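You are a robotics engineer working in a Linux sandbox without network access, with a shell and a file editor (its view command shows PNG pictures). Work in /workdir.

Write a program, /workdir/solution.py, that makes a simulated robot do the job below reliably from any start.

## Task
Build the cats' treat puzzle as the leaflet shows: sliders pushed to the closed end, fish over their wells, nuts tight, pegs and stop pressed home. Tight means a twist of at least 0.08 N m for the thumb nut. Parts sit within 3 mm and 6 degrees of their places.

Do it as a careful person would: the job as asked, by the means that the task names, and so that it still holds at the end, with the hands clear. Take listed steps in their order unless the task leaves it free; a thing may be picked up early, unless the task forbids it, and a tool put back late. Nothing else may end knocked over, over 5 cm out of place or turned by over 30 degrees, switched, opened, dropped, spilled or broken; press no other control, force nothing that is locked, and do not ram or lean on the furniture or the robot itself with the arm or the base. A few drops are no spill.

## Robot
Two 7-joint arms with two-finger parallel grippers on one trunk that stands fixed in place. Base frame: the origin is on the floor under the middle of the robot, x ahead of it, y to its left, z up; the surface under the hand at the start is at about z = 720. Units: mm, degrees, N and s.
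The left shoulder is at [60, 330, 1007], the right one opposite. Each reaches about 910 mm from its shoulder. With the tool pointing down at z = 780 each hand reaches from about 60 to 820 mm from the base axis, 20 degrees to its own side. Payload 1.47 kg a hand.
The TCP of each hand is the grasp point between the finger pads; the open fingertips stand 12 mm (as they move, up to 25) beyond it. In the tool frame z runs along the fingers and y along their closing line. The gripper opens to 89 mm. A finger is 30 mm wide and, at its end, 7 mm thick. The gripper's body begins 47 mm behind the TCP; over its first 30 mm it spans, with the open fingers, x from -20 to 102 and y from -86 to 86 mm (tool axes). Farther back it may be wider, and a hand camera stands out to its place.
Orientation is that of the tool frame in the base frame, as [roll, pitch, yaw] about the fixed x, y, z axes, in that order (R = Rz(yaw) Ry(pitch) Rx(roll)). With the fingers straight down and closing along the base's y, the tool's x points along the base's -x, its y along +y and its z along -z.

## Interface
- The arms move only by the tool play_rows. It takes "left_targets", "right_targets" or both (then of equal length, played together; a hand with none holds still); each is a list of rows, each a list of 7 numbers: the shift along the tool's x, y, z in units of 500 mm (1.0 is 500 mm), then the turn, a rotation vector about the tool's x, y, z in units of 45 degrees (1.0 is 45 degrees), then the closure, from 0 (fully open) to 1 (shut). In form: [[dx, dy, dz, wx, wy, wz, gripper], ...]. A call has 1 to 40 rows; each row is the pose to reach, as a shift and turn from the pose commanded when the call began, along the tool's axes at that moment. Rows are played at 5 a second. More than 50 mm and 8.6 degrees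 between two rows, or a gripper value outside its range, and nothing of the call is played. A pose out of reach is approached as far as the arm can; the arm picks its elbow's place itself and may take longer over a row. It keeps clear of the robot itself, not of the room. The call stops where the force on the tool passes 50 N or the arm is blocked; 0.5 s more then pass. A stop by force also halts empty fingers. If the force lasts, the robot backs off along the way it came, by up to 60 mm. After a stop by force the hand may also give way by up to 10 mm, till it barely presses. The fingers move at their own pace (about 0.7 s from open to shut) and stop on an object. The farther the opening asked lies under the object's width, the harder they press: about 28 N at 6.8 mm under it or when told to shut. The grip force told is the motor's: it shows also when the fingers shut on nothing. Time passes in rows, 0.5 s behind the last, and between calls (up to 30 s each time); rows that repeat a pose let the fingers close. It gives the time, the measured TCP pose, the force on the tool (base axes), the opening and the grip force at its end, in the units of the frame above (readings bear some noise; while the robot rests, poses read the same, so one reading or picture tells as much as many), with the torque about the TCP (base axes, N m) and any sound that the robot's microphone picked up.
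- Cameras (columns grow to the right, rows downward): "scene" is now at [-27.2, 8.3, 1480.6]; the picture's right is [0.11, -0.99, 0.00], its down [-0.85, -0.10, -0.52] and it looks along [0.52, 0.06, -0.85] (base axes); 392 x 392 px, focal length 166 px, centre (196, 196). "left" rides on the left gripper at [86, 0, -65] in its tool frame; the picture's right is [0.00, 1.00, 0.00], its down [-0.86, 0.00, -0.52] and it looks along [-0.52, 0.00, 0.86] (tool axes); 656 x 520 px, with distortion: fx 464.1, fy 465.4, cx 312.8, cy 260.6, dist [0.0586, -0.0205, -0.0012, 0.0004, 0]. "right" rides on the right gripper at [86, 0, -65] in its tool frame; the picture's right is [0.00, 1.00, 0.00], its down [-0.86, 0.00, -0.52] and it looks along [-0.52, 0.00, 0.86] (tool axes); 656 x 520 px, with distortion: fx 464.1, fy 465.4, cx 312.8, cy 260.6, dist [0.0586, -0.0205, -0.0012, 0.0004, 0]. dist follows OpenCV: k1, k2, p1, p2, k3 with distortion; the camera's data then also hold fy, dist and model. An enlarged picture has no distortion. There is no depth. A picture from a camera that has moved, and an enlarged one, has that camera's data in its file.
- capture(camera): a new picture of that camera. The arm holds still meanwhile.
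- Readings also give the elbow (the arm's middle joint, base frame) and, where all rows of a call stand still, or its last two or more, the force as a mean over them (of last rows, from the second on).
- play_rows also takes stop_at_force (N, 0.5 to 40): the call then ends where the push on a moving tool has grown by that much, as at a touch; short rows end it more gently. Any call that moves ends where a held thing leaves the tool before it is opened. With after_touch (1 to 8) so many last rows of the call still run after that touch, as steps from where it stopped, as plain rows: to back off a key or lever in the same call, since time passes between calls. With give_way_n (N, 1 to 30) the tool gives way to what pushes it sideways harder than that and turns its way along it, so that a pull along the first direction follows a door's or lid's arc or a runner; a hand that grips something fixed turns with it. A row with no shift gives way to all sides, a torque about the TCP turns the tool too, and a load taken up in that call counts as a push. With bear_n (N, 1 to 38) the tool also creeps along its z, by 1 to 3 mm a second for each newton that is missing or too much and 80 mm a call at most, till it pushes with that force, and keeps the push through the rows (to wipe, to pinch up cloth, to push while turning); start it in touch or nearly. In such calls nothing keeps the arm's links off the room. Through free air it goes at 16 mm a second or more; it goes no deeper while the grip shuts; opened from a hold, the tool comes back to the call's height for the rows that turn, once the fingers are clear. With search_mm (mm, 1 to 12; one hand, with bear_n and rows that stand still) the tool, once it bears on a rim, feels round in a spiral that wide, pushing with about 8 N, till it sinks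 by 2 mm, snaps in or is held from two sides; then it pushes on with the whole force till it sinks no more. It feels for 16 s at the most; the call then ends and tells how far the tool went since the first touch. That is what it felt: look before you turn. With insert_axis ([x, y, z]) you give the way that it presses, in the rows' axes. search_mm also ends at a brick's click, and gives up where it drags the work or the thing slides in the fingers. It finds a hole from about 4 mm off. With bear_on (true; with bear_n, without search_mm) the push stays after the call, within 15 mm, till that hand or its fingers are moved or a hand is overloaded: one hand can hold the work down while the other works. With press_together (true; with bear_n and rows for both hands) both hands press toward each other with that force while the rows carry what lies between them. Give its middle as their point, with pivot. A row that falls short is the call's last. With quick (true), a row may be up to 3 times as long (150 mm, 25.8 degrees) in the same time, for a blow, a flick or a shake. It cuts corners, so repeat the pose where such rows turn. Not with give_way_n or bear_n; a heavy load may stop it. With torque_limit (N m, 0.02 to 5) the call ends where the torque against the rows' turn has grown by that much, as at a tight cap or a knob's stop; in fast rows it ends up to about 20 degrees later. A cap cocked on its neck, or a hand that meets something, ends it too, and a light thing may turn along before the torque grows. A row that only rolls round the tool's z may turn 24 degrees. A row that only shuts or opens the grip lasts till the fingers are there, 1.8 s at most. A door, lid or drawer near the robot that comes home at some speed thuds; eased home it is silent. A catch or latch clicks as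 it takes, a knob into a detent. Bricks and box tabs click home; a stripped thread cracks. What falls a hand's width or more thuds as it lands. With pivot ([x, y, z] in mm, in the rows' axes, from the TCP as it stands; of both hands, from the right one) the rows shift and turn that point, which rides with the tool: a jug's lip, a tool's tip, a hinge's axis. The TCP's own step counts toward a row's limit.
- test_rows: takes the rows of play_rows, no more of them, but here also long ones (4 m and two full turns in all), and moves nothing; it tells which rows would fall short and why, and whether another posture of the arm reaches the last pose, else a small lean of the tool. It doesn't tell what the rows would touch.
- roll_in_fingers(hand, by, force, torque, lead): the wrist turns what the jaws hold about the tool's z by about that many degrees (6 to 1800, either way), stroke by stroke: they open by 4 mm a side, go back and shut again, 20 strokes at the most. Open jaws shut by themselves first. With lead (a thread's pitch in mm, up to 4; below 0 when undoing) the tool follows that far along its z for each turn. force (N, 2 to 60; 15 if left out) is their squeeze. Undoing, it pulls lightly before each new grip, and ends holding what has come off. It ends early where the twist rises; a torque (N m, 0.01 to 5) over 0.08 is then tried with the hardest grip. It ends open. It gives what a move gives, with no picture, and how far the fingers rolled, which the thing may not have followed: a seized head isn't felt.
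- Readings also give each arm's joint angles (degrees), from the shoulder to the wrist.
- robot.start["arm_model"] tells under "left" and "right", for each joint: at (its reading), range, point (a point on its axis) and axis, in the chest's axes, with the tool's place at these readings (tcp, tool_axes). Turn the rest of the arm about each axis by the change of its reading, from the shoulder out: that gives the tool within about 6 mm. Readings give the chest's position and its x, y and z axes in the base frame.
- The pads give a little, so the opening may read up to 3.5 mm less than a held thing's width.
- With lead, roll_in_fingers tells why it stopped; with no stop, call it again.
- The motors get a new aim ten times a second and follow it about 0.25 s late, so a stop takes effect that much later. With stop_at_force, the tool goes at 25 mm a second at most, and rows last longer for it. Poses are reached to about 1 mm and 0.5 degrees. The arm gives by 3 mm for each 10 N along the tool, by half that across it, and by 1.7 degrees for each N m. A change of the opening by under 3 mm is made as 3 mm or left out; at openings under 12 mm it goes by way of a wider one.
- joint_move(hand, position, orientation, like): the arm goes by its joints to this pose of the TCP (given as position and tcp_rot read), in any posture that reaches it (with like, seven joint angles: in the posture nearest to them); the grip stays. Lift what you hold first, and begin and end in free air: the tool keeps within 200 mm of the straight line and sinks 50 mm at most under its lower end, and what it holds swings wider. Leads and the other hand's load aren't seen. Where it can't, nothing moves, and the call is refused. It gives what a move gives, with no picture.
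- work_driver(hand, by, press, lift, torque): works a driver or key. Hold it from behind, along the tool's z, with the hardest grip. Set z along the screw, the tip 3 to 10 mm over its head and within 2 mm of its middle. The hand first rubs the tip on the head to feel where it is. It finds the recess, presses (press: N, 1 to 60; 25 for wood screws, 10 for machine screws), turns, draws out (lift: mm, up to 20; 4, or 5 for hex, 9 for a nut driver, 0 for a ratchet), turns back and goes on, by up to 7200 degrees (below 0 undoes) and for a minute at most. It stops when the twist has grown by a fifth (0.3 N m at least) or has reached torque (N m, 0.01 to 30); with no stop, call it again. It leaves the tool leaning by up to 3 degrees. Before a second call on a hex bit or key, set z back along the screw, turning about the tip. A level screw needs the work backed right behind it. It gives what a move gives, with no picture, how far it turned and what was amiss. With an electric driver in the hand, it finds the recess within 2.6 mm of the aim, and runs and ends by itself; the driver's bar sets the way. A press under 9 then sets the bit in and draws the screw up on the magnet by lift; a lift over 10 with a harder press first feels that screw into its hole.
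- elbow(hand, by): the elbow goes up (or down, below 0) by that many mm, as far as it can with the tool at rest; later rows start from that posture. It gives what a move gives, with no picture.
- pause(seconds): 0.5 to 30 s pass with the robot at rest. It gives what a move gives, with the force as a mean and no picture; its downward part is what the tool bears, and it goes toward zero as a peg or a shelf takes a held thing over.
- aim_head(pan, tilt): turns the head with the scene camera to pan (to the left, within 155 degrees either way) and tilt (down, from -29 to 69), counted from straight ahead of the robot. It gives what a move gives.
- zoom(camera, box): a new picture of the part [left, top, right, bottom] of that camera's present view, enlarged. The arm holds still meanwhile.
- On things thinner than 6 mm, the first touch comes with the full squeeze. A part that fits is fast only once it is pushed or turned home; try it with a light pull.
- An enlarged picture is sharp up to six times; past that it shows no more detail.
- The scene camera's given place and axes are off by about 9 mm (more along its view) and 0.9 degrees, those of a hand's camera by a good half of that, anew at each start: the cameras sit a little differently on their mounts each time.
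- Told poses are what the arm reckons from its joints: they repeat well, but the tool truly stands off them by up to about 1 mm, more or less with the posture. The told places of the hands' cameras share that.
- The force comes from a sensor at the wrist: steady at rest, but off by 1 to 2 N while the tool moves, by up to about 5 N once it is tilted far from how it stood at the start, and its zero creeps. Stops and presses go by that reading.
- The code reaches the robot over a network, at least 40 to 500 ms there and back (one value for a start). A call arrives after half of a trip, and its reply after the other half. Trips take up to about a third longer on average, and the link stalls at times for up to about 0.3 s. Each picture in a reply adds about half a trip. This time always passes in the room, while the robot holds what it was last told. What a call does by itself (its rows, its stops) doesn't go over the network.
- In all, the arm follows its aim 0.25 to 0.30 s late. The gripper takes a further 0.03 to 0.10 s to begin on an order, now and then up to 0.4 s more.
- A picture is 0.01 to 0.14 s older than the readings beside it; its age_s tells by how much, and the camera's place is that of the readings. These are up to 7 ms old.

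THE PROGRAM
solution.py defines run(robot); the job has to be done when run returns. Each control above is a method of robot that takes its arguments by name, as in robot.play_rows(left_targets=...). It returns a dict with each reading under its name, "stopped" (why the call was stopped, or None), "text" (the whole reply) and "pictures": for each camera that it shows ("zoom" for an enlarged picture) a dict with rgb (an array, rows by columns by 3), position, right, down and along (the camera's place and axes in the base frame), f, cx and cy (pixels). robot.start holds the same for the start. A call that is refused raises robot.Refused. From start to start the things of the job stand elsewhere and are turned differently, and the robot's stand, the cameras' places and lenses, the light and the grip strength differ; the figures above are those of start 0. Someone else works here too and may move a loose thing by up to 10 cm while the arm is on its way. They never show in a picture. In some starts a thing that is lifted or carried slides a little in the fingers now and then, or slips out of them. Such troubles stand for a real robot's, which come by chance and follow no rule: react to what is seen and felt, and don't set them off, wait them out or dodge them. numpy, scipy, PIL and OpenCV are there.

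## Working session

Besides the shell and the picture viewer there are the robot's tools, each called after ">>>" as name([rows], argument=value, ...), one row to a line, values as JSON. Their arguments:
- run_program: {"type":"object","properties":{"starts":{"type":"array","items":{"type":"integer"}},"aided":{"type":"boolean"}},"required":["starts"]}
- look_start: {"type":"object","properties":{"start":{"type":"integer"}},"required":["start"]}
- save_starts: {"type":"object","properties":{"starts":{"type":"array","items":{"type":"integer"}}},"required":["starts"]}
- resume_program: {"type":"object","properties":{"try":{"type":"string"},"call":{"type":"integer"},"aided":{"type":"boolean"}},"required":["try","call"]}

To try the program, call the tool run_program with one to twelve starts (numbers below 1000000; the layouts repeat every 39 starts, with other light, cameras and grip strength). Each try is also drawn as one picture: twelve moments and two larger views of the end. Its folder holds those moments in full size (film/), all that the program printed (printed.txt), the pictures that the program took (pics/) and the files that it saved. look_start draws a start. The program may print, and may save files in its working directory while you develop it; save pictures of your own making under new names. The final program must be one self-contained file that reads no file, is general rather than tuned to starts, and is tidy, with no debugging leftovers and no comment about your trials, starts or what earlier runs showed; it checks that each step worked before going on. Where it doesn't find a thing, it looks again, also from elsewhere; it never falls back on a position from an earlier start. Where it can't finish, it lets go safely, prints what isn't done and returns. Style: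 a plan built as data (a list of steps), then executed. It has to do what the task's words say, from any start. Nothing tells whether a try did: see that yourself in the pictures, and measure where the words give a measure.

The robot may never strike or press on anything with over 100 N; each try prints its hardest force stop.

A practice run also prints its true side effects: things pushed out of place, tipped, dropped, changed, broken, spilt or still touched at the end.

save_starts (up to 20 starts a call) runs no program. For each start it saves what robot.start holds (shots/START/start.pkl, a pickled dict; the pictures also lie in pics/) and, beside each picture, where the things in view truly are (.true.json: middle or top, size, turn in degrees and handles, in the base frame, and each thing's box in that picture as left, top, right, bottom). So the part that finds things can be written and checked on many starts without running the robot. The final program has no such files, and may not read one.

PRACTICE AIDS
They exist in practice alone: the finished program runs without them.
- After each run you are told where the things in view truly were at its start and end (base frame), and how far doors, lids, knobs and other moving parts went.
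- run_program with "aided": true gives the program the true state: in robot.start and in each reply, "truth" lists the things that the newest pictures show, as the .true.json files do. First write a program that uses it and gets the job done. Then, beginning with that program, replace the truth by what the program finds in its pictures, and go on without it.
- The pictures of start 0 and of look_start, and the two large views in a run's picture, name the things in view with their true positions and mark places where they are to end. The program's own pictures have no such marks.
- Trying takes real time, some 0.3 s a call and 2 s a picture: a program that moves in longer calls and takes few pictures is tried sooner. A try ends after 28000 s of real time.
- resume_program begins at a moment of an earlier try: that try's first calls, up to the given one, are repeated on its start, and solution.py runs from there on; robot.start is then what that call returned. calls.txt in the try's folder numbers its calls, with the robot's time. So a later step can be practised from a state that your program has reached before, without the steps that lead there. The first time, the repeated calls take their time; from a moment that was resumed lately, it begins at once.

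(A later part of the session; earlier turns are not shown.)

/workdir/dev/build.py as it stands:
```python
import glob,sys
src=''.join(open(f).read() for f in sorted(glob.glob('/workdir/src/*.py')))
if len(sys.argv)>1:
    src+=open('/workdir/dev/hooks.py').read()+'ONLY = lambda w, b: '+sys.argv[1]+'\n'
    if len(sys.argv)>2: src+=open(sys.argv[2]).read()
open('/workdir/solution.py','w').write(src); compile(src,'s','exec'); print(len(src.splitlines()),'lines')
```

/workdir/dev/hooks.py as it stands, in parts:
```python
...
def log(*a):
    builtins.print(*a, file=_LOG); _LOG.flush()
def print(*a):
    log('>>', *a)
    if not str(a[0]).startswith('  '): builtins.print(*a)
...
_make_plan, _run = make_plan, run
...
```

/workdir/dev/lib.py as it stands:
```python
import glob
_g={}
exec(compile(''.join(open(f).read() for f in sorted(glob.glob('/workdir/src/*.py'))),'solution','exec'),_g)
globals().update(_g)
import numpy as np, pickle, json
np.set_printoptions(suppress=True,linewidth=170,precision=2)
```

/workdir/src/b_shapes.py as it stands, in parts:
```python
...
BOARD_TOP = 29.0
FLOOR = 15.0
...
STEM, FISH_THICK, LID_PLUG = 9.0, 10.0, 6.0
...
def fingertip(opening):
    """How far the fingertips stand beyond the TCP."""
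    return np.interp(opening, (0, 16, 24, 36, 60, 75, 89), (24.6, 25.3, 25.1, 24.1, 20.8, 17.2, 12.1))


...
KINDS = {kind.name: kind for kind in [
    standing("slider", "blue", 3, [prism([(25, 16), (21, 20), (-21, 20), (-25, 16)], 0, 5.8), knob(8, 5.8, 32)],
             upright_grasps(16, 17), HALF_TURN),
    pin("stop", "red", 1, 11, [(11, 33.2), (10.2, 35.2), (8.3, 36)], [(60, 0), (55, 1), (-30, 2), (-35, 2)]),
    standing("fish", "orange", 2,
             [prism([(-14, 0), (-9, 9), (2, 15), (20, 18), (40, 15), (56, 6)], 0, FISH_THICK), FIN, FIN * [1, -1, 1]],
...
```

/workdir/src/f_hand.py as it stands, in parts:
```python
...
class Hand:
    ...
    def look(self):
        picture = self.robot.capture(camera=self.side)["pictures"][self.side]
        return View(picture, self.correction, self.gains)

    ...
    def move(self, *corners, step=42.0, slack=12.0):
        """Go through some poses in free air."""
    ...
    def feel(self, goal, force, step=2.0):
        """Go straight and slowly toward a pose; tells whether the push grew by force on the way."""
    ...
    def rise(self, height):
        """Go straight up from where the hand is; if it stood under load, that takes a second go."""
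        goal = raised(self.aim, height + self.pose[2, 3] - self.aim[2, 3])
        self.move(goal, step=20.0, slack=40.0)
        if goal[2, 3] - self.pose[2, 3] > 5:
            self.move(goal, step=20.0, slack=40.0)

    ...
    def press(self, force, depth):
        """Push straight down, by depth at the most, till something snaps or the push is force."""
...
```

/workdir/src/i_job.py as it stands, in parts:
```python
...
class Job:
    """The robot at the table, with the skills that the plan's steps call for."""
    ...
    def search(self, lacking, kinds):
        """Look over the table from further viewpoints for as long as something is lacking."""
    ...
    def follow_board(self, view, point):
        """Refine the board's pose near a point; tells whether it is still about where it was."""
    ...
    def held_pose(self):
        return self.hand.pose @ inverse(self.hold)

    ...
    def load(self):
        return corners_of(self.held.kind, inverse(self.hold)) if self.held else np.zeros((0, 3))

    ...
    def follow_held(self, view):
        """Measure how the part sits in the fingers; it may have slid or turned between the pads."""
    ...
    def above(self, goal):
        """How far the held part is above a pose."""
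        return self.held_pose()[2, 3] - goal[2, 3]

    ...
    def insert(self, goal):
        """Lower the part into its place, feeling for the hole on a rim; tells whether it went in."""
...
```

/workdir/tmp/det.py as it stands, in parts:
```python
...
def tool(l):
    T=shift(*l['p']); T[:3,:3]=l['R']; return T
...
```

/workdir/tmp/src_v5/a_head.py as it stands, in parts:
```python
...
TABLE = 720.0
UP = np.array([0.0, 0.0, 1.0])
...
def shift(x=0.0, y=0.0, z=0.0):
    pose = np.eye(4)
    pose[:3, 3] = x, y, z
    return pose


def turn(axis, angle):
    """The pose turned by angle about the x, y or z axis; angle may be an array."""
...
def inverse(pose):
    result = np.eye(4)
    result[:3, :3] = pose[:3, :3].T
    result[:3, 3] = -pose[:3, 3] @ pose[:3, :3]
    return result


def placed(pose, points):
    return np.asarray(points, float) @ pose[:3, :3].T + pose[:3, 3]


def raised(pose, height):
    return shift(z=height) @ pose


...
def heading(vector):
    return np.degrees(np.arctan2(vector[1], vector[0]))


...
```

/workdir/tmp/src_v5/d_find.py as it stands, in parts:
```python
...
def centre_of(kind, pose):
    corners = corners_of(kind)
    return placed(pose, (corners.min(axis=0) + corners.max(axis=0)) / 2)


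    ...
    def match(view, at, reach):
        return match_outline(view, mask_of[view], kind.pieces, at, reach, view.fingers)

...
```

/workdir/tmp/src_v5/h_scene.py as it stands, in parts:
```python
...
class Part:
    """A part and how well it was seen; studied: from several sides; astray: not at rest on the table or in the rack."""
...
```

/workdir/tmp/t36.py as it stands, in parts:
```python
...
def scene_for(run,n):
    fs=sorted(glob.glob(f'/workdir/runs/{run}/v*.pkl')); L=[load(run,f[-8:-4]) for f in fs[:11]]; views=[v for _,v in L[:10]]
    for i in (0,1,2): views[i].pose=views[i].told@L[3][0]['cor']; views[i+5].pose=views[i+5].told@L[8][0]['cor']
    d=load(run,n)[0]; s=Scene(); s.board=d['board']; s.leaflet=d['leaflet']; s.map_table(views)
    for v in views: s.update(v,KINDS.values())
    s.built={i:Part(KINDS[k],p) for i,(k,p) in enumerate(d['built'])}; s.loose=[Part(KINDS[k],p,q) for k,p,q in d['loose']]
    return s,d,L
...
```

View /workdir/tmp/sl.png

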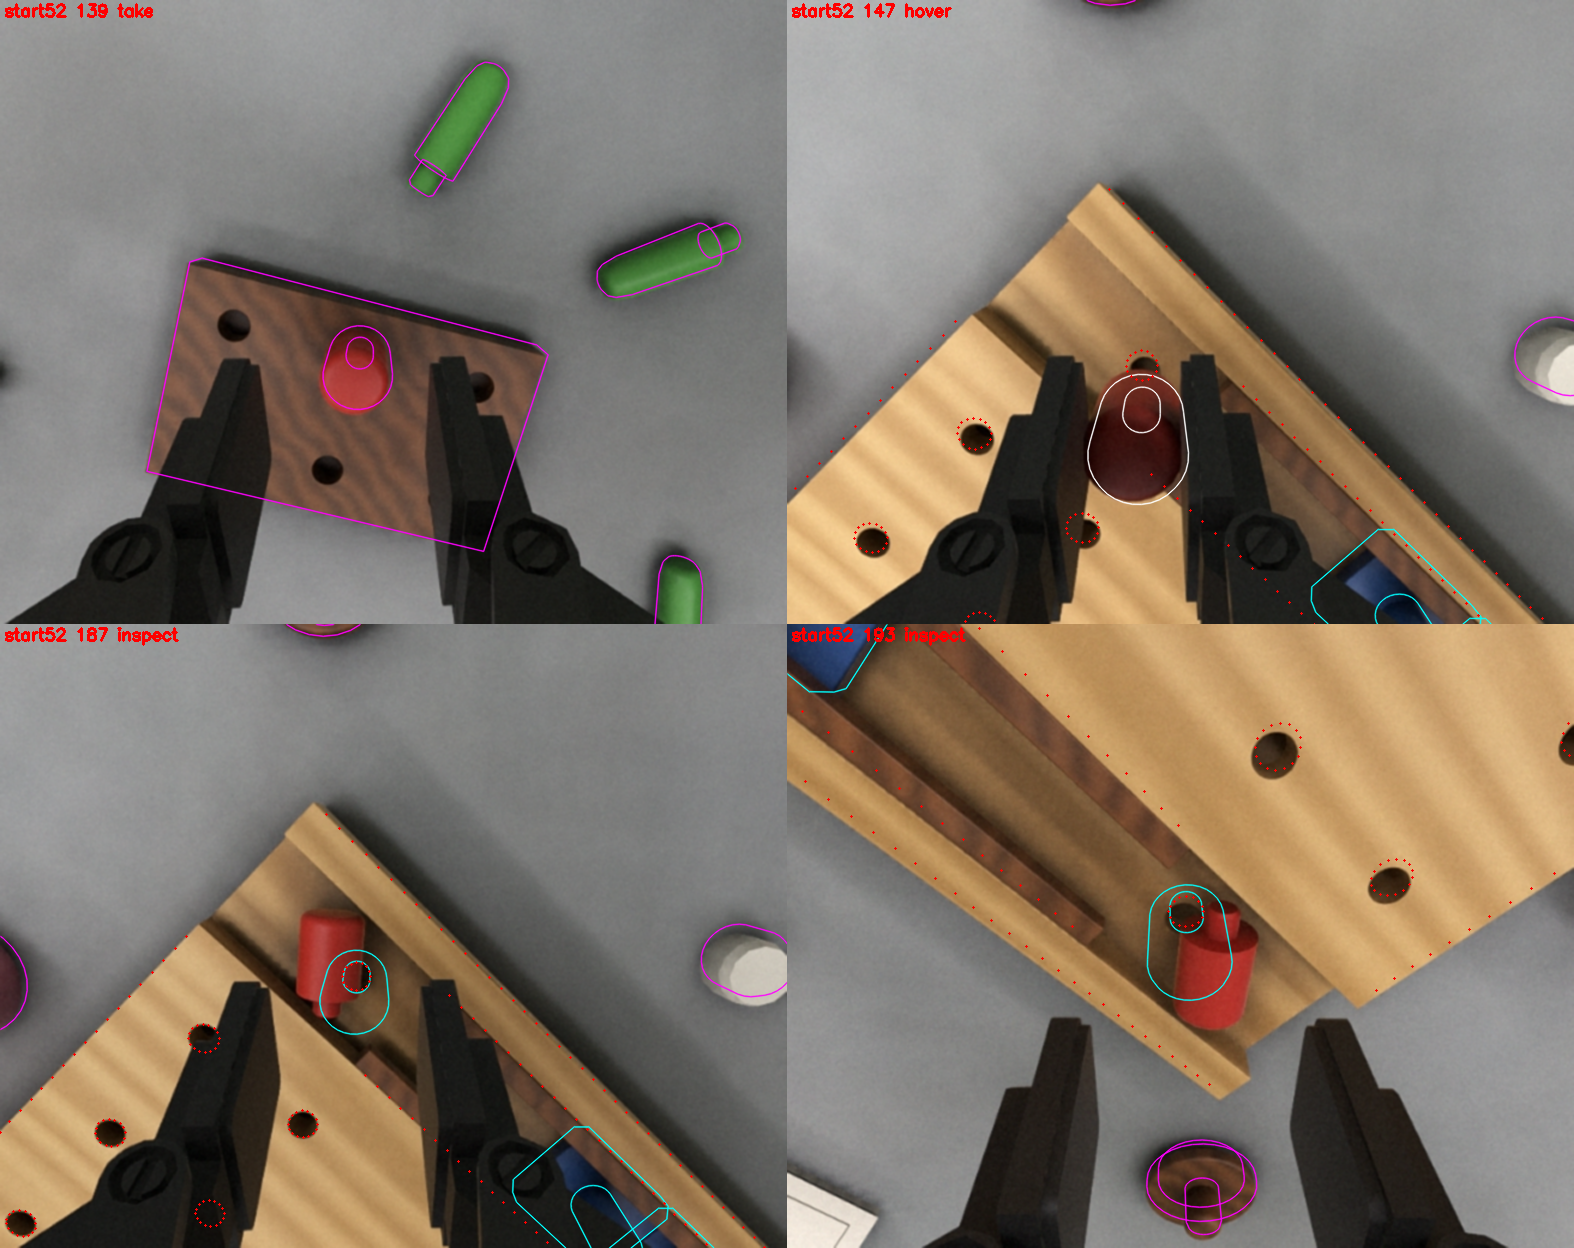

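```bash
cd /workdir; cat > tmp/t40.py <<'E'
import re,glob,collections
S=collections.defaultdict(list); 
for f in sorted(glob.glob('/workdir/runs/01[2-7]*/log.txt')):
    run=f.split('/')[-2]; words=''; touches=[]; choose=''
    for l in open(f):
        if l.startswith('=='): words=l[3:].split(' t=')[0]
        kind=next((k for k in('slider','stop','fish','nut','peg','lid','cup') if k in words),'')
        if l.startswith(' choose'): choose=re.search(r'(left|right|None) (\w+) cost \S+ lean (\d+)',l).groups()
        if l.startswith('  held'): touches=[]; held=l.strip()[:60]
        m=re.search(r"stop_at_force.*p\[(.*?)\].* w([\d.]+)",l)
        if m: touches.append((float(m[1].split(',')[2]),float(m[2])))
        m=re.match(r'  inserted (\w+) above (\S+) off (.*)',l)
        if m and kind in('stop','peg','nut') and (len(touches)>1 or kind=='stop'):
            a=float(m[2]); print(run,words[:6],choose,m[1],[round(z-touches[-1][0]+a,1) for z,w in touches],'w',touches[0][1],touches[-1][1],m[3])
        m=re.match(r'  sighting (None|\[.*\]) q(\S+) shown (\S+) col (\S+)',l)
        if m: S[kind].append((float(m[2]),float(m[4]),float(m[3]),m[1]=='None',run))
for k,v in S.items():
    ok=[x for x in v if not x[3]]
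    print(k,len(ok),'q',[(x[0],x[1],x[4][2:].replace('start','')) for x in sorted(ok)[:7]]); print('   col',[(x[1],x[0]) for x in sorted(ok,key=lambda x:x[1])[:6]],'none',[(x[0],x[1],x[2]) for x in v if x[3]][:12])
E
python tmp/t40.py
```

```text
013_start1 stop p ('right', 'rack', '60') True [-0.2] w 21.1 21.1 [0.7 0.2]
013_start1 stop p ('right', 'board', '20') True [-1.5] w 21.6 21.6 [-0.3  0.2]
013_start19 stop p ('right', 'rack', '60') True [1.1] w 21.5 21.5 [ 0.1 -0.3]
013_start19 stop p ('right', 'board', '0') True [-1.6] w 21.5 21.5 [0.1 0.1]
013_start36 stop p ('right', 'rack', '60') True [-0.6] w 21.9 21.9 [0.9 0.1]
013_start36 stop p ('right', 'board', '0') True [5.8, 5.7, 5.8, 5.8, 5.2, -1.1] w 21.3 21.3 [-1.2  0.1]
013_start36 peg 1  ('right', 'board', '65') False [3.1, 5.7, 5.5, 5.3, 5.4, 5.5, 5.5] w 15.1 15.1 [1.9 1.5]
013_start36 peg 1  ('right', 'board', '65') False [3.4, 6.3, 6.2, 5.9, 6.1, 5.9, 3.9] w 15.1 15.1 [0.3 0.7]
013_start36 peg 1  ('right', 'board', '65') False [4.5, 7.2, 7.4, 6.8, 6.7, 6.7, 6.8] w 15.1 15.1 [1.7 1.2]
013_start36 peg 1  ('right', 'board', '65') False [4.4, 6.8, 6.9, 6.7, 6.9, 7.0, 4.3] w 14.9 14.9 [0.2 1.3]
013_start36 peg 1  ('right', 'board', '65') False [4.9, 7.3, 7.6, 7.1, 6.8, 6.9, 6.7] w 14.9 14.9 [1.8 1.8]
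013_start36 peg 1  ('right', 'board', '65') False [6.8, 6.8, 6.8, 6.6, 6.6, 6.5, 6.7] w 14.9 14.9 [2.1 1. ]
013_start36 peg 4  ('left', 'board', '60') True [4.4, 4.5, 4.7, 4.7, 4.3, 4.4, 2.4] w 14.9 14.9 [ 1.3 -0.2]
015_start23 peg 2  ('right', 'board', '60') True [3.0, 6.1, 2.7] w 15.2 15.2 [1.6 0.5]
015_start23 peg 5  ('right', 'board', '65') True [3.4, 5.9, 3.1] w 14.8 14.8 [-0.3 -0. ]
015_start4 spoil  ('left', 'rack', '60') True [-0.7] w 22.0 22.0 [ 0.2 -0.8]
015_start4 stop p ('left', 'rack', '60') True [0.4] w 21.1 21.1 [-0.1 -0.9]
015_start4 stop p ('right', 'board', '20') True [-1.0] w 22.0 22.0 [ 0.2 -0.3]
016_start44 stop p ('right', 'rack', '60') True [1.1] w 21.6 21.6 [0.3 0. ]
016_start44 stop p ('right', 'board', '0') True [5.0, 5.5, -0.8] w 22.1 22.1 [-0.1 -0.6]
016_start44 peg 2  ('right', 'board', '60') True [4.4, 6.7, 3.9] w 15.1 15.1 [ 0.3 -0.2]
016_start44 peg 3  ('right', 'board', '60') True [2.5, 4.8, 2.3] w 15.1 14.9 [0.8 0.4]
016_start44 peg 4  ('right', 'board', '65') True [3.0, 7.2, 3.6] w 14.9 14.9 [-0.6  0.7]
016_start44 peg 6  ('right', 'board', '60') True [4.1, 7.0, 4.2] w 14.9 14.9 [ 0.3 -0.3]
016_start46 stop p ('right', 'rack', '60') True [0.0] w 21.4 21.4 [ 0.8 -0.4]
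016_start46 stop p ('right', 'board', '0') True [-0.9] w 22.1 22.1 [0.3 0.2]
016_start46 nut 1  ('left', 'board', '0') True [8.2, 9.8, 6.5] w 24.1 23.8 [-0.1 -0.4]
016_start46 peg 2  ('right', 'board', '65') True [3.7, 6.6, 3.6] w 15.2 14.9 [0.3 0.1]
016_start46 peg 5  ('right', 'board', '60') True [2.4, 5.5, 2.6] w 14.9 14.9 [ 0.1 -0.1]
017_start48 stop p ('left', 'rack', '60') True [0.0] w 21.6 21.6 [ 0.9 -1.6]
017_start48 stop p ('right', 'board', '20') True [-1.8] w 22.1 22.1 [0.5 0.2]
017_start48 peg 1  ('right', 'board', '60') True [2.7, 5.4, 2.8] w 14.7 14.7 [0.5 0.6]
017_start48 peg 3  ('right', 'board', '60') True [3.4, 6.0, 5.3, 3.3] w 15.2 15.2 [2.8 2.3]
017_start52 stop p ('right', 'rack', '60') True [1.0] w 21.8 21.8 [-0.2  0.1]
017_start52 stop p ('right', 'board', '20') True [3.2, 4.2, 4.4, 4.0, 3.6, 3.4, 3.3, 3.5, 3.4, 3.4, 3.2, 3.1, 3.1, 2.7, 2.1] w 22.1 21.1 [2.5 2.4]
017_start52 nut 2  ('left', 'board', '0') True [6.9, 9.9, 10.0, 9.8, 9.8, 9.8, 10.0, 8.7, 8.9, 9.4, 9.6, 9.7, 9.7, 9.8, 9.9, 9.7, 7.9] w 24.0 23.0 [-2.3  0.8]
017_start52 peg 2  ('right', 'board', '60') True [3.0, 5.4, 2.8] w 15.4 15.4 [0.4 0.6]
017_start84 stop p ('right', 'rack', '60') True [2.3] w 22.0 22.0 [-0.4 -0.1]
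017_start84 stop p ('right', 'board', '0') True [3.9, 4.6, 4.5, 3.7, 3.8, -1.8] w 22.0 22.0 [-0.1 -0.1]
017_start84 nut 1  ('left', 'board', '0') True [8.2, 9.2, 6.7] w 24.4 23.2 [-0.2  0.2]
017_start84 peg 4  ('right', 'board', '60') True [4.2, 7.3, 4.2] w 14.8 14.8 [-0.4  0.6]
stop 19 q [(0.17, 0.4, '7_52'), (0.18, 0.58, '7_52'), (0.23, 0.57, '7_52'), (0.65, 0.92, '6_46'), (0.68, 0.95, '7_84'), (0.69, 0.87, '5_4'), (0.69, 0.88, '7_48')]
   col [(0.4, 0.17), (0.57, 0.23), (0.58, 0.18), (0.87, 0.69), (0.88, 0.69), (0.92, 0.72)] none []
peg 117 q [(0.33, 0.82, '3_36'), (0.6, 0.78, '3_36'), (0.67, 0.86, '3_19'), (0.7, 0.85, '3_36'), (0.73, 0.87, '3_36'), (0.76, 0.73, '3_19'), (0.77, 0.79, '3_36')]
   col [(0.53, 0.91), (0.53, 0.91), (0.54, 0.92), (0.54, 0.92), (0.54, 0.92), (0.54, 0.91)] none []
cup 18 q [(0.51, 0.87, '7_84'), (0.56, 0.97, '6_44'), (0.6, 0.8, '7_48'), (0.61, 0.81, '7_84'), (0.75, 0.89, '6_46'), (0.77, 0.81, '6_44'), (0.83, 0.77, '5_12')]
   col [(0.7, 0.88), (0.74, 0.87), (0.77, 0.83), (0.78, 0.89), (0.79, 0.92), (0.8, 0.6)] none []
lid 16 q [(0.79, 0.97, '7_52'), (0.82, 0.96, '7_84'), (0.82, 0.97, '6_44'), (0.85, 0.95, '6_44'), (0.85, 0.96, '6_44'), (0.86, 0.98, '7_52'), (0.87, 0.95, '6_46')]
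   col [(0.94, 0.91), (0.95, 0.85), (0.95, 0.87), (0.96, 0.85), (0.96, 0.92), (0.96, 0.92)] none []
slider 20 q [(0.34, 0.99, '7_48'), (0.39, 1.0, '6_46'), (0.43, 0.99, '6_46'), (0.45, 1.0, '7_48'), (0.48, 1.0, '6_44'), (0.49, 1.0, '6_46'), (0.5, 1.0, '7_52')]
   col [(0.98, 0.78), (0.98, 0.74), (0.98, 0.77), (0.98, 0.61), (0.99, 0.63), (0.99, 0.43)] none []
nut 31 q [(0.79, 0.77, '5_4'), (0.87, 0.64, '7_48'), (0.88, 0.63, '7_52'), (0.88, 0.65, '7_48'), (0.88, 0.74, '6_44'), (0.89, 0.77, '6_46'), (0.89, 0.8, '6_46')]
   col [(0.63, 0.88), (0.64, 0.87), (0.64, 0.94), (0.65, 0.95), (0.65, 0.92), (0.65, 0.88)] none [(0.35, 0.03, 0.69), (0.25, 0.25, 1.0), (0.36, 0.27, 1.0)]
fish 10 q [(0.81, 0.95, '7_52'), (0.81, 0.96, '7_52'), (0.84, 0.95, '6_44'), (0.85, 0.95, '7_84'), (0.85, 0.96, '7_48'), (0.86, 0.95, '6_46'), (0.86, 0.96, '7_48')]
   col [(0.94, 0.95), (0.95, 0.84), (0.95, 0.86), (0.95, 0.81), (0.95, 0.85), (0.96, 0.87)] none []
```

```bash
cd /workdir; tail -5 runs/017_start52/calls.txt | cut -c1-200; grep -c snap runs/017_start52/calls.txt; cat > tmp/t41.py <<'E'
import re,glob,collections
for f in sorted(glob.glob('/workdir/runs/01[2-7]*/log.txt')):
    run=f.split('/')[-2]; words=''; fs=[]; out=[]
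    for l in open(f):
        if l.startswith('=='): words=l[3:].split(' t=')[0]
        m=re.search(r" p\[(.*?)\] f\[(.*?)\] w([\d.]+)",l)
        if m: fs.append((float(m[2].split(',')[2]),float(m[1].split(',')[2])))
        m=re.match(r'  pressed (\S+) ?(.*)',l)
        if m and (m[2] or float(m[1])>20): out.append(f"{words[0]}{int(float(m[1]))}:{max(x[0] for x in fs[-4:]):.0f}{'' if 'snap' in m[2] else '!'}"+(f"@{fs[-1][1]:.1f}" if float(m[1])>20 else ''))
    print(run,*out)
E
python tmp/t41.py; python - <<'E'
import sys; sys.path.insert(0,'/workdir/dev')
from lib import *
print('top peg',TABLE+BOARD_TOP-STEM+47+fingertip(0),'stop',TABLE+FLOOR-STEM+36+fingertip(0))
E
```

```text
756 1585.2 s play_rows
757 1586.5 s play_rows
758 1586.6 s capture
759 1587.0 s test_rows
760 1594.5 s play_rows
0
012_start1
012_start10
012_start8
013_start1 s30:14@778.7 p30:10@790.2 p30:11@789.3 p42:13@810.8 p30:12@788.9
013_start19 s30:14@775.8 p30:13@787.7 p30:12@788.4 p42:16@811.4 p30:11@789.7
013_start36 s30:19@773.9 p30:16@786.8 p30:11@788.0 p42:13@812.4 p30:34!@774.2 p42:20@812.3
014_start11
014_start22
014_start3
015_start12
015_start23 p15:11 p44:18@811.4 p44:17@811.7 p44:20@811.5 p44:17@811.1
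015_start4 s15:14
016_start44 s15:8 p15:9 p44:20@811.4 p44:19@811.0 p15:12 p15:9 p44:19@811.2
016_start45
016_start46 s15:13 p15:10 p44:17@811.5 p44:7@812.7 p15:9 p44:13@811.7 p44:15@812.2
017_start48 s44:24@787.9 p44:14@812.1 p44:18@811.9 p44:19@811.7 p44:14@811.6 p15:10 p44:15@811.5
017_start52 s44:0!@780.9 p44:19@811.5 p44:16@812.6 p15:9 p15:12 p15:7 p15:9
017_start84 s44:21@786.9 p44:12@812.2 p15:12 p15:8 p44:22@810.5 p15:13 p15:10
top peg 811.6 stop 786.6
```

```bash
cd /workdir; sed -n 136,152p runs/017_start52/calls.txt; grep -n "#14[0-9] " runs/017_start52/log.txt | cut -c1-140; ls tmp/x_*.py; cat dev/lib.py; cat dev/lg.sh
```

```text
136 275.4 s test_rows
137 281.1 s play_rows
138 282.2 s play_rows
139 282.4 s capture
140 284.1 s play_rows
141 285.9 s play_rows
142 287.0 s play_rows
143 288.2 s play_rows
144 288.4 s test_rows
145 292.6 s play_rows
146 294.3 s play_rows
147 294.5 s capture
148 295.7 s play_rows
149 299.3 s play_rows
150 300.4 s play_rows
151 302.7 s play_rows
152 303.8 s play_rows
173:   #140 t284 play r n1  p[601.5, -253.9, 801.2] f[0.3, -0.5, -0.1] w36.5 q[3, 20, 5, 129, 5, 11, -13]   
174:   #141 t286 play r n6 {'stop_at_force': 8} p[601.0, -254.0, 775.9] f[0.2, -0.1, -0.2] w36.5 q[2, 24, 5, 129, 5, 7, -13]   
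176:   #142 t287 play r n1  p[601.1, -254.2, 774.9] f[0.2, -0.3, -0.1] w22.1 q[2, 24, 5, 129, 5, 7, -13]   
177:   #143 t288 play r n2  p[601.0, -254.1, 811.7] f[0.2, -0.1, -0.7] w22.1 q[2, 19, 5, 129, 5, 12, -12]   
178:   #145 t293 play r n14  p[556.5, 222.5, 826.7] f[0.1, 0.0, -0.9] w22.1 q[44, 50, 7, 73, -9, 37, 8]   
179:   #146 t294 play r n1  p[556.7, 222.7, 820.3] f[0.3, -0.4, -0.4] w22.1 q[44, 51, 7, 73, -9, 37, 8]   
180:   #147 capture right
183:   #148 t296 play r n1  p[555.9, 220.3, 803.1] f[0.3, -0.2, -0.6] w22.1 q[44, 52, 6, 73, -10, 36, 8]   
184:   #149 t299 play r n17 {'stop_at_force': 7.0} p[555.6, 220.7, 782.5] f[0.1, 0.0, -0.7] w22.1 q[44, 54, 6, 72, -10, 34, 8]  stopped in r
tmp/x_drop.py
tmp/x_odd.py
tmp/x_press.py
tmp/x_servo.py
import glob
_g={}
exec(compile(''.join(open(f).read() for f in sorted(glob.glob('/workdir/src/*.py'))),'solution','exec'),_g)
globals().update(_g)
import numpy as np, pickle, json
np.set_printoptions(suppress=True,linewidth=170,precision=2)
#!/bin/bash
# lg.sh run from to
sed -n "/$2/,/${3:-zzzz}/p" /workdir/runs/$1/log.txt | sed -e 's/; the commanded pose[^{]*/ /; s/stopped in row \([0-9]*\) ([a-z]* hand)/STOP\1/; s/the force on the tool changed by as much as was asked/touch/; s/ q\[[^]]*\]//; s/stop_at_force/F/; s/, /,/g; s/^  *//' | cut -c1-${W:-230}
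```

```bash
cd /workdir; cat > tmp/mkstate.py <<'E'
"mkstate.py run n -> python source that restores the program's beliefs at that view"
import sys,pickle,base64,zlib
d=pickle.load(open(f'/workdir/runs/{sys.argv[1]}/v{int(sys.argv[2]):04d}.pkl','rb')); d.pop('pic')
import glob
cors={}
for f in sorted(glob.glob(f'/workdir/runs/{sys.argv[1]}/v*.pkl'))[:12]:
    e=pickle.load(open(f,'rb')); cors[e['side']]=(e['cor'],e['gains'])
d['cors']=cors
sys.path.insert(0,'/workdir/tmp')
from t36 import scene_for
s=scene_for(sys.argv[1],int(sys.argv[2]))[0]; d['inland']=s.inland.astype('f2'); d['bare']=s.bare
print('import base64,zlib\n_D=pickle.loads(zlib.decompress(base64.b64decode(%r)))'%base64.b64encode(zlib.compress(pickle.dumps(d))))
print('''
def restore(robot):
    d=_D; job=Job(robot); s=job.scene
    for side,(c,g) in d['cors'].items(): job.hands[side].correction,job.hands[side].gains=c,g
    job.hand=job.hands[d['side']]; s.board,s.leaflet,s.bare,s.inland=d['board'],d['leaflet'],d['bare'],d['inland'].astype('f4')
    s.loose=[Part(KINDS[k],p,q) for k,p,q in d['loose']]
    plan=_make_plan(s.board); s.built={st.words:Part(KINDS[k],p) for st,(k,p) in zip(plan,d['built'])}
    job.hold,job.width=d['hold'],d['width']
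    if d['held']: job.held=Part(KINDS[d['held']],d['lay']); job.hand.asked=d['width']-10
    return job,plan
''')
E
export OPENBLAS_NUM_THREADS=1; python tmp/mkstate.py 017_start52 147 > tmp/s52.py; cat > tmp/x_stop.py <<'E'
def _true(job):
    v=job.hand.look(); t=[x for x in _ST['truth'] if 'stop' in x['name']]; b=[x for x in _ST['truth'] if 'board' in x['name']]
    c=centre_of(job.held.kind,job.held_pose())
    log('  TRUE',[(np.array(x['centre'])-c,x.get('tilt')) for x in t],[(x['centre'],x.get('turn')) for x in b]); return v
def _run(robot):
    job,plan=restore(robot); hand,scene=job.hand,job.scene
    place=plan[3].places[0]; p=inverse(scene.board)@job.held_pose(); place=place@turn('z',heading(p[:,0]))
    v=_true(job); log(_ST['truth']); job.follow_held(v); job.follow_board(v,placed(scene.board,place[:3,3]))
    goal=scene.board@place; tool=goal@job.hold
    ex=tool[:3,0]*[1,1,0]; ex/=np.linalg.norm(ex); ey=np.cross(UP,ex); log('ex',ex)
    for a,b in [(0,0),(1,0),(-1,0),(0,1),(0,-1),(2,0),(-2,0),(0,0)]:
        t=shift(*(a*ex+b*ey))@tool
        hand.move(raised(t,30)); hand.move(raised(t,11))
        hand.feel(raised(t,0.5),3,step=1.2); h0=job.above(goal)
        if h0>1.8: hand.press(11,depth=2.5)
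        log('TRIAL',a,b,'%.1f -> %.1f'%(h0,job.above(goal)),'w',hand.opening)
        hand.rise(14); _true(job)
E
cat tmp/s52.py tmp/x_stop.py > tmp/x.py; python dev/build.py True tmp/x.py
```

```text
2236 lines
```

>>> resume_program(try="017_start52", call=146, aided=true)

```text
start 52: the program ran to its end; ended at 372 s after 76 calls; force stops 0; side effects: treat stop is still touched; picture: runs/018_start52/film.png
truly, at the start (base frame, mm): puzzle board middle [481.0, 113.0, 744.0], turned 91.0 degrees; blue slider middle [358.0, -125.0, 736.0], turned -73.0 degrees; blue slider middle [429.0, -169.0, 736.0], turned -70.0 degrees; blue slider middle [500.0, -138.0, 736.0], turned -108.0 degrees; teal cup middle [465.0, 552.0, 747.0], turned 100.0 degrees; cup lid middle [333.0, 420.0, 733.0], turned -72.0 degrees; yellow cup middle [345.0, 498.0, 741.0], turned 178.0 degrees; cup lid middle [472.0, 456.0, 733.0], turned -73.0 degrees; pink cup middle [443.0, 324.0, 736.0], turned 158.0 degrees; cup lid middle [646.0, 327.0, 733.0], turned 141.0 degrees; orange fish middle [456.0, -359.0, 725.0], turned 64.0 degrees; orange fish middle [394.0, -252.0, 725.0], turned -167.0 degrees; green peg middle [680.0, 56.0, 728.0], turned 42.0 degrees; green peg middle [686.0, -267.0, 728.0], turned -18.0 degrees; green peg middle [530.0, -406.0, 728.0], turned 16.0 degrees; green peg middle [692.0, -63.0, 728.0], turned -115.0 degrees
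truly, at the end (base frame, mm): puzzle board middle [481.0, 113.0, 744.0], turned 91.0 degrees; blue slider middle [558.0, 44.0, 751.0], turned -89.0 degrees; blue slider middle [557.0, 94.0, 751.0], turned -89.0 degrees; blue slider middle [558.0, -6.0, 751.0], turned -89.0 degrees; teal cup middle [465.0, 552.0, 747.0], turned 100.0 degrees; cup lid middle [333.0, 420.0, 733.0], turned -72.0 degrees; yellow cup middle [345.0, 498.0, 741.0], turned 178.0 degrees; cup lid middle [472.0, 456.0, 733.0], turned -73.0 degrees; pink cup middle [443.0, 324.0, 736.0], turned 158.0 degrees; cup lid middle [646.0, 327.0, 733.0], turned 141.0 degrees; orange fish middle [394.0, -252.0, 725.0], turned -167.0 degrees; green peg middle [560.0, -106.0, 728.0], turned 76.0 degrees; red stop middle [556.0, 222.0, 767.0], turned -54.0 degrees; thumb nut middle [659.0, 119.0, 728.0], turned 107.0 degrees; thumb nut middle [755.0, 446.0, 728.0], turned 143.0 degrees; leaflet middle [857.0, 28.0, 853.0], turned -92.0 degrees
sim 372 real 1190
```

```bash
cd /workdir; grep -E "TRIAL|TRUE|^ex|held|edges" runs/018_start52/log.txt | cut -c1-200; W=170 dev/lg.sh 018_start52 'ex' | sed 's/  */ /g' | head -40
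```

```text
  TRUE [(array([1. , 2.2, 0.7]), 2)] [([481.0, 113.0, 744.0], None)]
  held q0.88/0.88 [ 0.6 -1.7  0.8 -1.   0.3 -0.1] true-est [ 1.   0.7 -0.1]
  edges wood q0.90 [-1.2 -2.1  0. ] yaw -0.14
ex [0.7 0.7 0. ]
TRIAL 0 0 0.7 -> 0.7 w 22.1
  TRUE [(array([1.5, 0.6, 0.8]), 2)] [([481.0, 113.0, 744.0], None)]
TRIAL 1 0 4.8 -> 1.4 w 22.1
  TRUE [(array([ 1.4,  0.6, -0. ]), 2)] [([481.0, 113.0, 744.0], None)]
TRIAL -1 0 3.4 -> -1.9 w 22.1
  TRUE [(array([1.5, 0.8, 0.8]), 2)] [([481.0, 113.0, 744.0], None)]
TRIAL 0 1 4.5 -> 4.5 w 21.8
  TRUE [(array([2.1, 1.5, 1.1]), 4)] [([481.0, 113.0, 744.0], None)]
TRIAL 0 -1 4.3 -> 4.1 w 21.8
  TRUE [(array([2.9, 1.1, 0.4]), 6)] [([481.0, 113.0, 744.0], None)]
TRIAL 2 0 4.4 -> 4.2 w 21.8
  TRUE [(array([2.8, 2.1, 1.7]), 6)] [([481.0, 113.0, 744.0], None)]
TRIAL -2 0 3.9 -> 3.7 w 21.8
  TRUE [(array([2. , 1.5, 1.2]), 7)] [([481.0, 113.0, 744.0], None)]
TRIAL 0 0 4.0 -> 4.0 w 21.8
  TRUE [(array([2.1, 1.3, 0.8]), 6)] [([481.0, 113.0, 744.0], None)]
ex [0.7 0.7 0. ]
#2 t296 play r n1 p[555.1,221.4,809.9] f[0.0,-0.2,-0.7] w22.1 
#3 t297 play r n1 p[554.9,220.4,789.7] f[0.2,0.0,-0.8] w22.1 
#4 t299 play r n9 {'F': 3} p[555.2,220.3,779.8] f[0.2,-0.3,-0.6] w22.1 
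feel servo [-0.2 0.1 -0.3] -> [0. 0. 0.2]
TRIAL 0 0 0.7 -> 0.7 w 22.1
#5 t300 play r n1 p[554.7,220.1,793.3] f[-0.1,-0.3,-0.9] w22.1 
#6 capture right
TRUE [(array([1.5,0.6,0.8]),2)] [([481.0,113.0,744.0],None)]
#7 t301 play r n1 p[555.5,221.2,808.6] f[0.4,-0.2,-0.8] w22.1 
#8 t302 play r n1 p[555.6,221.0,789.7] f[-0.1,-0.2,-0.8] w22.1 
#9 t304 play r n9 {'F': 3} p[555.9,221.5,783.9] f[0.0,0.1,-0.2] w22.1 STOP9: touch 
feel servo [-0.2 0. -0.3] -> [0. 0.5 0. ]
#10 t306 play r n1 p[555.8,220.4,780.2] f[-0.1,0.0,-0.4] w22.1 
#11 t306 play r n1 p[555.5,220.5,780.5] f[-1.3,-2.3,0.2] w22.1 
pressed 11 
TRIAL 1 0 4.8 -> 1.4 w 22.1
#12 t307 play r n1 p[555.5,221.1,794.1] f[0.3,-0.1,-0.4] w22.1 
#13 capture right
TRUE [(array([ 1.4, 0.6,-0. ]),2)] [([481.0,113.0,744.0],None)]
#14 t309 play r n1 p[554.0,219.1,808.4] f[0.3,0.0,-0.6] w22.1 
#15 t310 play r n1 p[554.4,219.4,789.3] f[0.0,-0.2,-0.7] w22.1 
#16 t312 play r n9 {'F': 3} p[554.8,220.0,782.5] f[0.2,-0.3,-0.6] w22.1 STOP9: touch 
feel servo [-0.1 -0.1 -0.6] -> [0.3 0.5 0. ]
#17 t313 play r n1 p[554.5,220.0,780.4] f[1.8,0.8,0.2] w22.1 
#18 t314 play r n1 p[554.4,219.2,777.0] f[0.6,-0.2,1.5] w22.1 
#19 t315 play r n1 p[554.2,219.3,777.2] f[0.5,0.2,0.5] w22.1 
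pressed 11 
TRIAL -1 0 3.4 -> -1.9 w 22.1
#20 t316 play r n1 p[553.6,219.9,790.3] f[0.1,-0.4,-0.9] w21.8 
#21 capture right
TRUE [(array([1.5,0.8,0.8]),2)] [([481.0,113.0,744.0],None)]
#22 t317 play r n1 p[554.3,221.3,809.0] f[0.1,-0.1,-0.5] w21.8 
#23 t318 play r n1 p[555.0,220.7,791.5] f[0.4,0.0,-0.5] w21.8 
#24 t321 play r n10 {'F': 3} p[555.2,221.1,783.6] f[-0.1,-0.4,-0.1] w21.8 STOP10: touch 
feel servo [ 0.4 -0.2 1.1] -> [ 0.7 0.2 -0. ]
#25 t322 play r n1 p[555.0,221.2,783.6] f[0.1,-1.3,3.1] w21.8 
#26 t322 play r n1 p[554.9,220.8,783.5] f[1.0,-1.0,6.0] w21.8 
#27 t323 play r n1 p[554.8,220.9,783.5] f[0.7,-1.6,8.9] w21.8 
#28 t324 play r n1 p[554.5,220.9,783.6] f[1.5,-0.3,9.6] w21.8 
```

```bash
cd /workdir; sed -i 's/for a,b in \[.*\]:/for a,b in [(0,1),(0,-1),(3,0),(-3,0),(0,3),(0,-3),(0,0),(1.5,0),(-1.5,0),(0,0.7),(0,-0.7)]:/; s/hand.press(11,depth=2.5)/hand.press(4.5,depth=2.5)/; s/hand.move(raised(t,30)); hand.move(raised(t,11))/hand.move(raised(t,11))/; s/hand.rise(14)/hand.move(raised(hand.aim,9))/' tmp/x_stop.py; cat tmp/s52.py tmp/x_stop.py > tmp/x.py; python dev/build.py True tmp/x.py
```

```text
2236 lines
```

>>> resume_program(try="017_start52", call=146, aided=true)

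```text
start 52: the program ran to its end; ended at 372 s after 73 calls; force stops 0; side effects: treat stop is still touched; picture: runs/019_start52/film.png
truly, at the start (base frame, mm): puzzle board middle [481.0, 113.0, 744.0], turned 91.0 degrees; blue slider middle [358.0, -125.0, 736.0], turned -73.0 degrees; blue slider middle [429.0, -169.0, 736.0], turned -70.0 degrees; blue slider middle [500.0, -138.0, 736.0], turned -108.0 degrees; teal cup middle [465.0, 552.0, 747.0], turned 100.0 degrees; cup lid middle [333.0, 420.0, 733.0], turned -72.0 degrees; yellow cup middle [345.0, 498.0, 741.0], turned 178.0 degrees; cup lid middle [472.0, 456.0, 733.0], turned -73.0 degrees; pink cup middle [443.0, 324.0, 736.0], turned 158.0 degrees; cup lid middle [646.0, 327.0, 733.0], turned 141.0 degrees; orange fish middle [456.0, -359.0, 725.0], turned 64.0 degrees; orange fish middle [394.0, -252.0, 725.0], turned -167.0 degrees; green peg middle [680.0, 56.0, 728.0], turned 42.0 degrees; green peg middle [686.0, -267.0, 728.0], turned -18.0 degrees; green peg middle [530.0, -406.0, 728.0], turned 16.0 degrees; green peg middle [692.0, -63.0, 728.0], turned -115.0 degrees
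truly, at the end (base frame, mm): puzzle board middle [481.0, 113.0, 744.0], turned 91.0 degrees; blue slider middle [558.0, 44.0, 751.0], turned -89.0 degrees; blue slider middle [557.0, 94.0, 751.0], turned -89.0 degrees; blue slider middle [558.0, -6.0, 751.0], turned -89.0 degrees; teal cup middle [465.0, 552.0, 747.0], turned 100.0 degrees; cup lid middle [333.0, 420.0, 733.0], turned -72.0 degrees; yellow cup middle [345.0, 498.0, 741.0], turned 178.0 degrees; cup lid middle [472.0, 456.0, 733.0], turned -73.0 degrees; pink cup middle [443.0, 324.0, 736.0], turned 158.0 degrees; cup lid middle [646.0, 327.0, 733.0], turned 141.0 degrees; orange fish middle [394.0, -252.0, 725.0], turned -167.0 degrees; green peg middle [560.0, -106.0, 728.0], turned 76.0 degrees; red stop middle [556.0, 221.0, 757.0], turned -51.0 degrees; leaflet middle [857.0, 28.0, 853.0], turned -92.0 degrees
sim 372 real 451
```

```bash
cd /workdir; r=$(ls runs | tail -1); grep -E "TRIAL|TRUE|^ex|held|edges" runs/$r/log.txt | cut -c1-60
```

```text
  TRUE [(array([1. , 2.2, 0.7]), 2)] [([481.0, 113.0, 744.0]
  held q0.87/0.87 [ 0.6 -1.6  0.8 -0.9  0.3 -0.1] true-est [
  edges wood q0.89 [-1.2 -2.1  0. ] yaw -0.14
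ex [0.7 0.7 0. ]
TRIAL 0 1 4.2 -> 4.4 w 22.1
  TRUE [(array([1.4, 0.3, 1. ]), 2)] [([481.0, 113.0, 744.0]
TRIAL 0 -1 0.5 -> 0.5 w 22.1
  TRUE [(array([1.6, 0.9, 0.6]), 2)] [([481.0, 113.0, 744.0]
TRIAL 3 0 4.9 -> 4.9 w 22.1
  TRUE [(array([1.2, 0.2, 0.8]), 2)] [([481.0, 113.0, 744.0]
TRIAL -3 0 4.5 -> 4.5 w 22.1
  TRUE [(array([0.6, 0.6, 0.6]), 2)] [([481.0, 113.0, 744.0]
TRIAL 0 3 4.8 -> 4.7 w 22.1
  TRUE [(array([ 1.3, -0.1,  0.4]), 2)] [([481.0, 113.0, 744
TRIAL 0 -3 4.6 -> 4.6 w 22.1
  TRUE [(array([ 1.2, -0.1,  0.2]), 2)] [([481.0, 113.0, 744
TRIAL 0 0 1.1 -> 1.1 w 22.1
  TRUE [(array([0.9, 0.6, 0.5]), 2)] [([481.0, 113.0, 744.0]
TRIAL 1.5 0 4.5 -> 4.3 w 22.1
  TRUE [(array([1.3, 0.5, 0. ]), 2)] [([481.0, 113.0, 744.0]
TRIAL -1.5 0 4.2 -> 4.3 w 22.1
  TRUE [(array([0.9, 0.4, 0.3]), 2)] [([481.0, 113.0, 744.0]
TRIAL 0 0.7 3.4 -> -0.1 w 22.1
  TRUE [(array([1. , 0.7, 1.1]), 1)] [([481.0, 113.0, 744.0]
TRIAL 0 -0.7 4.0 -> -1.0 w 21.8
  TRUE [(array([1.7, 1.2, 1. ]), 0)] [([481.0, 113.0, 744.0]
```

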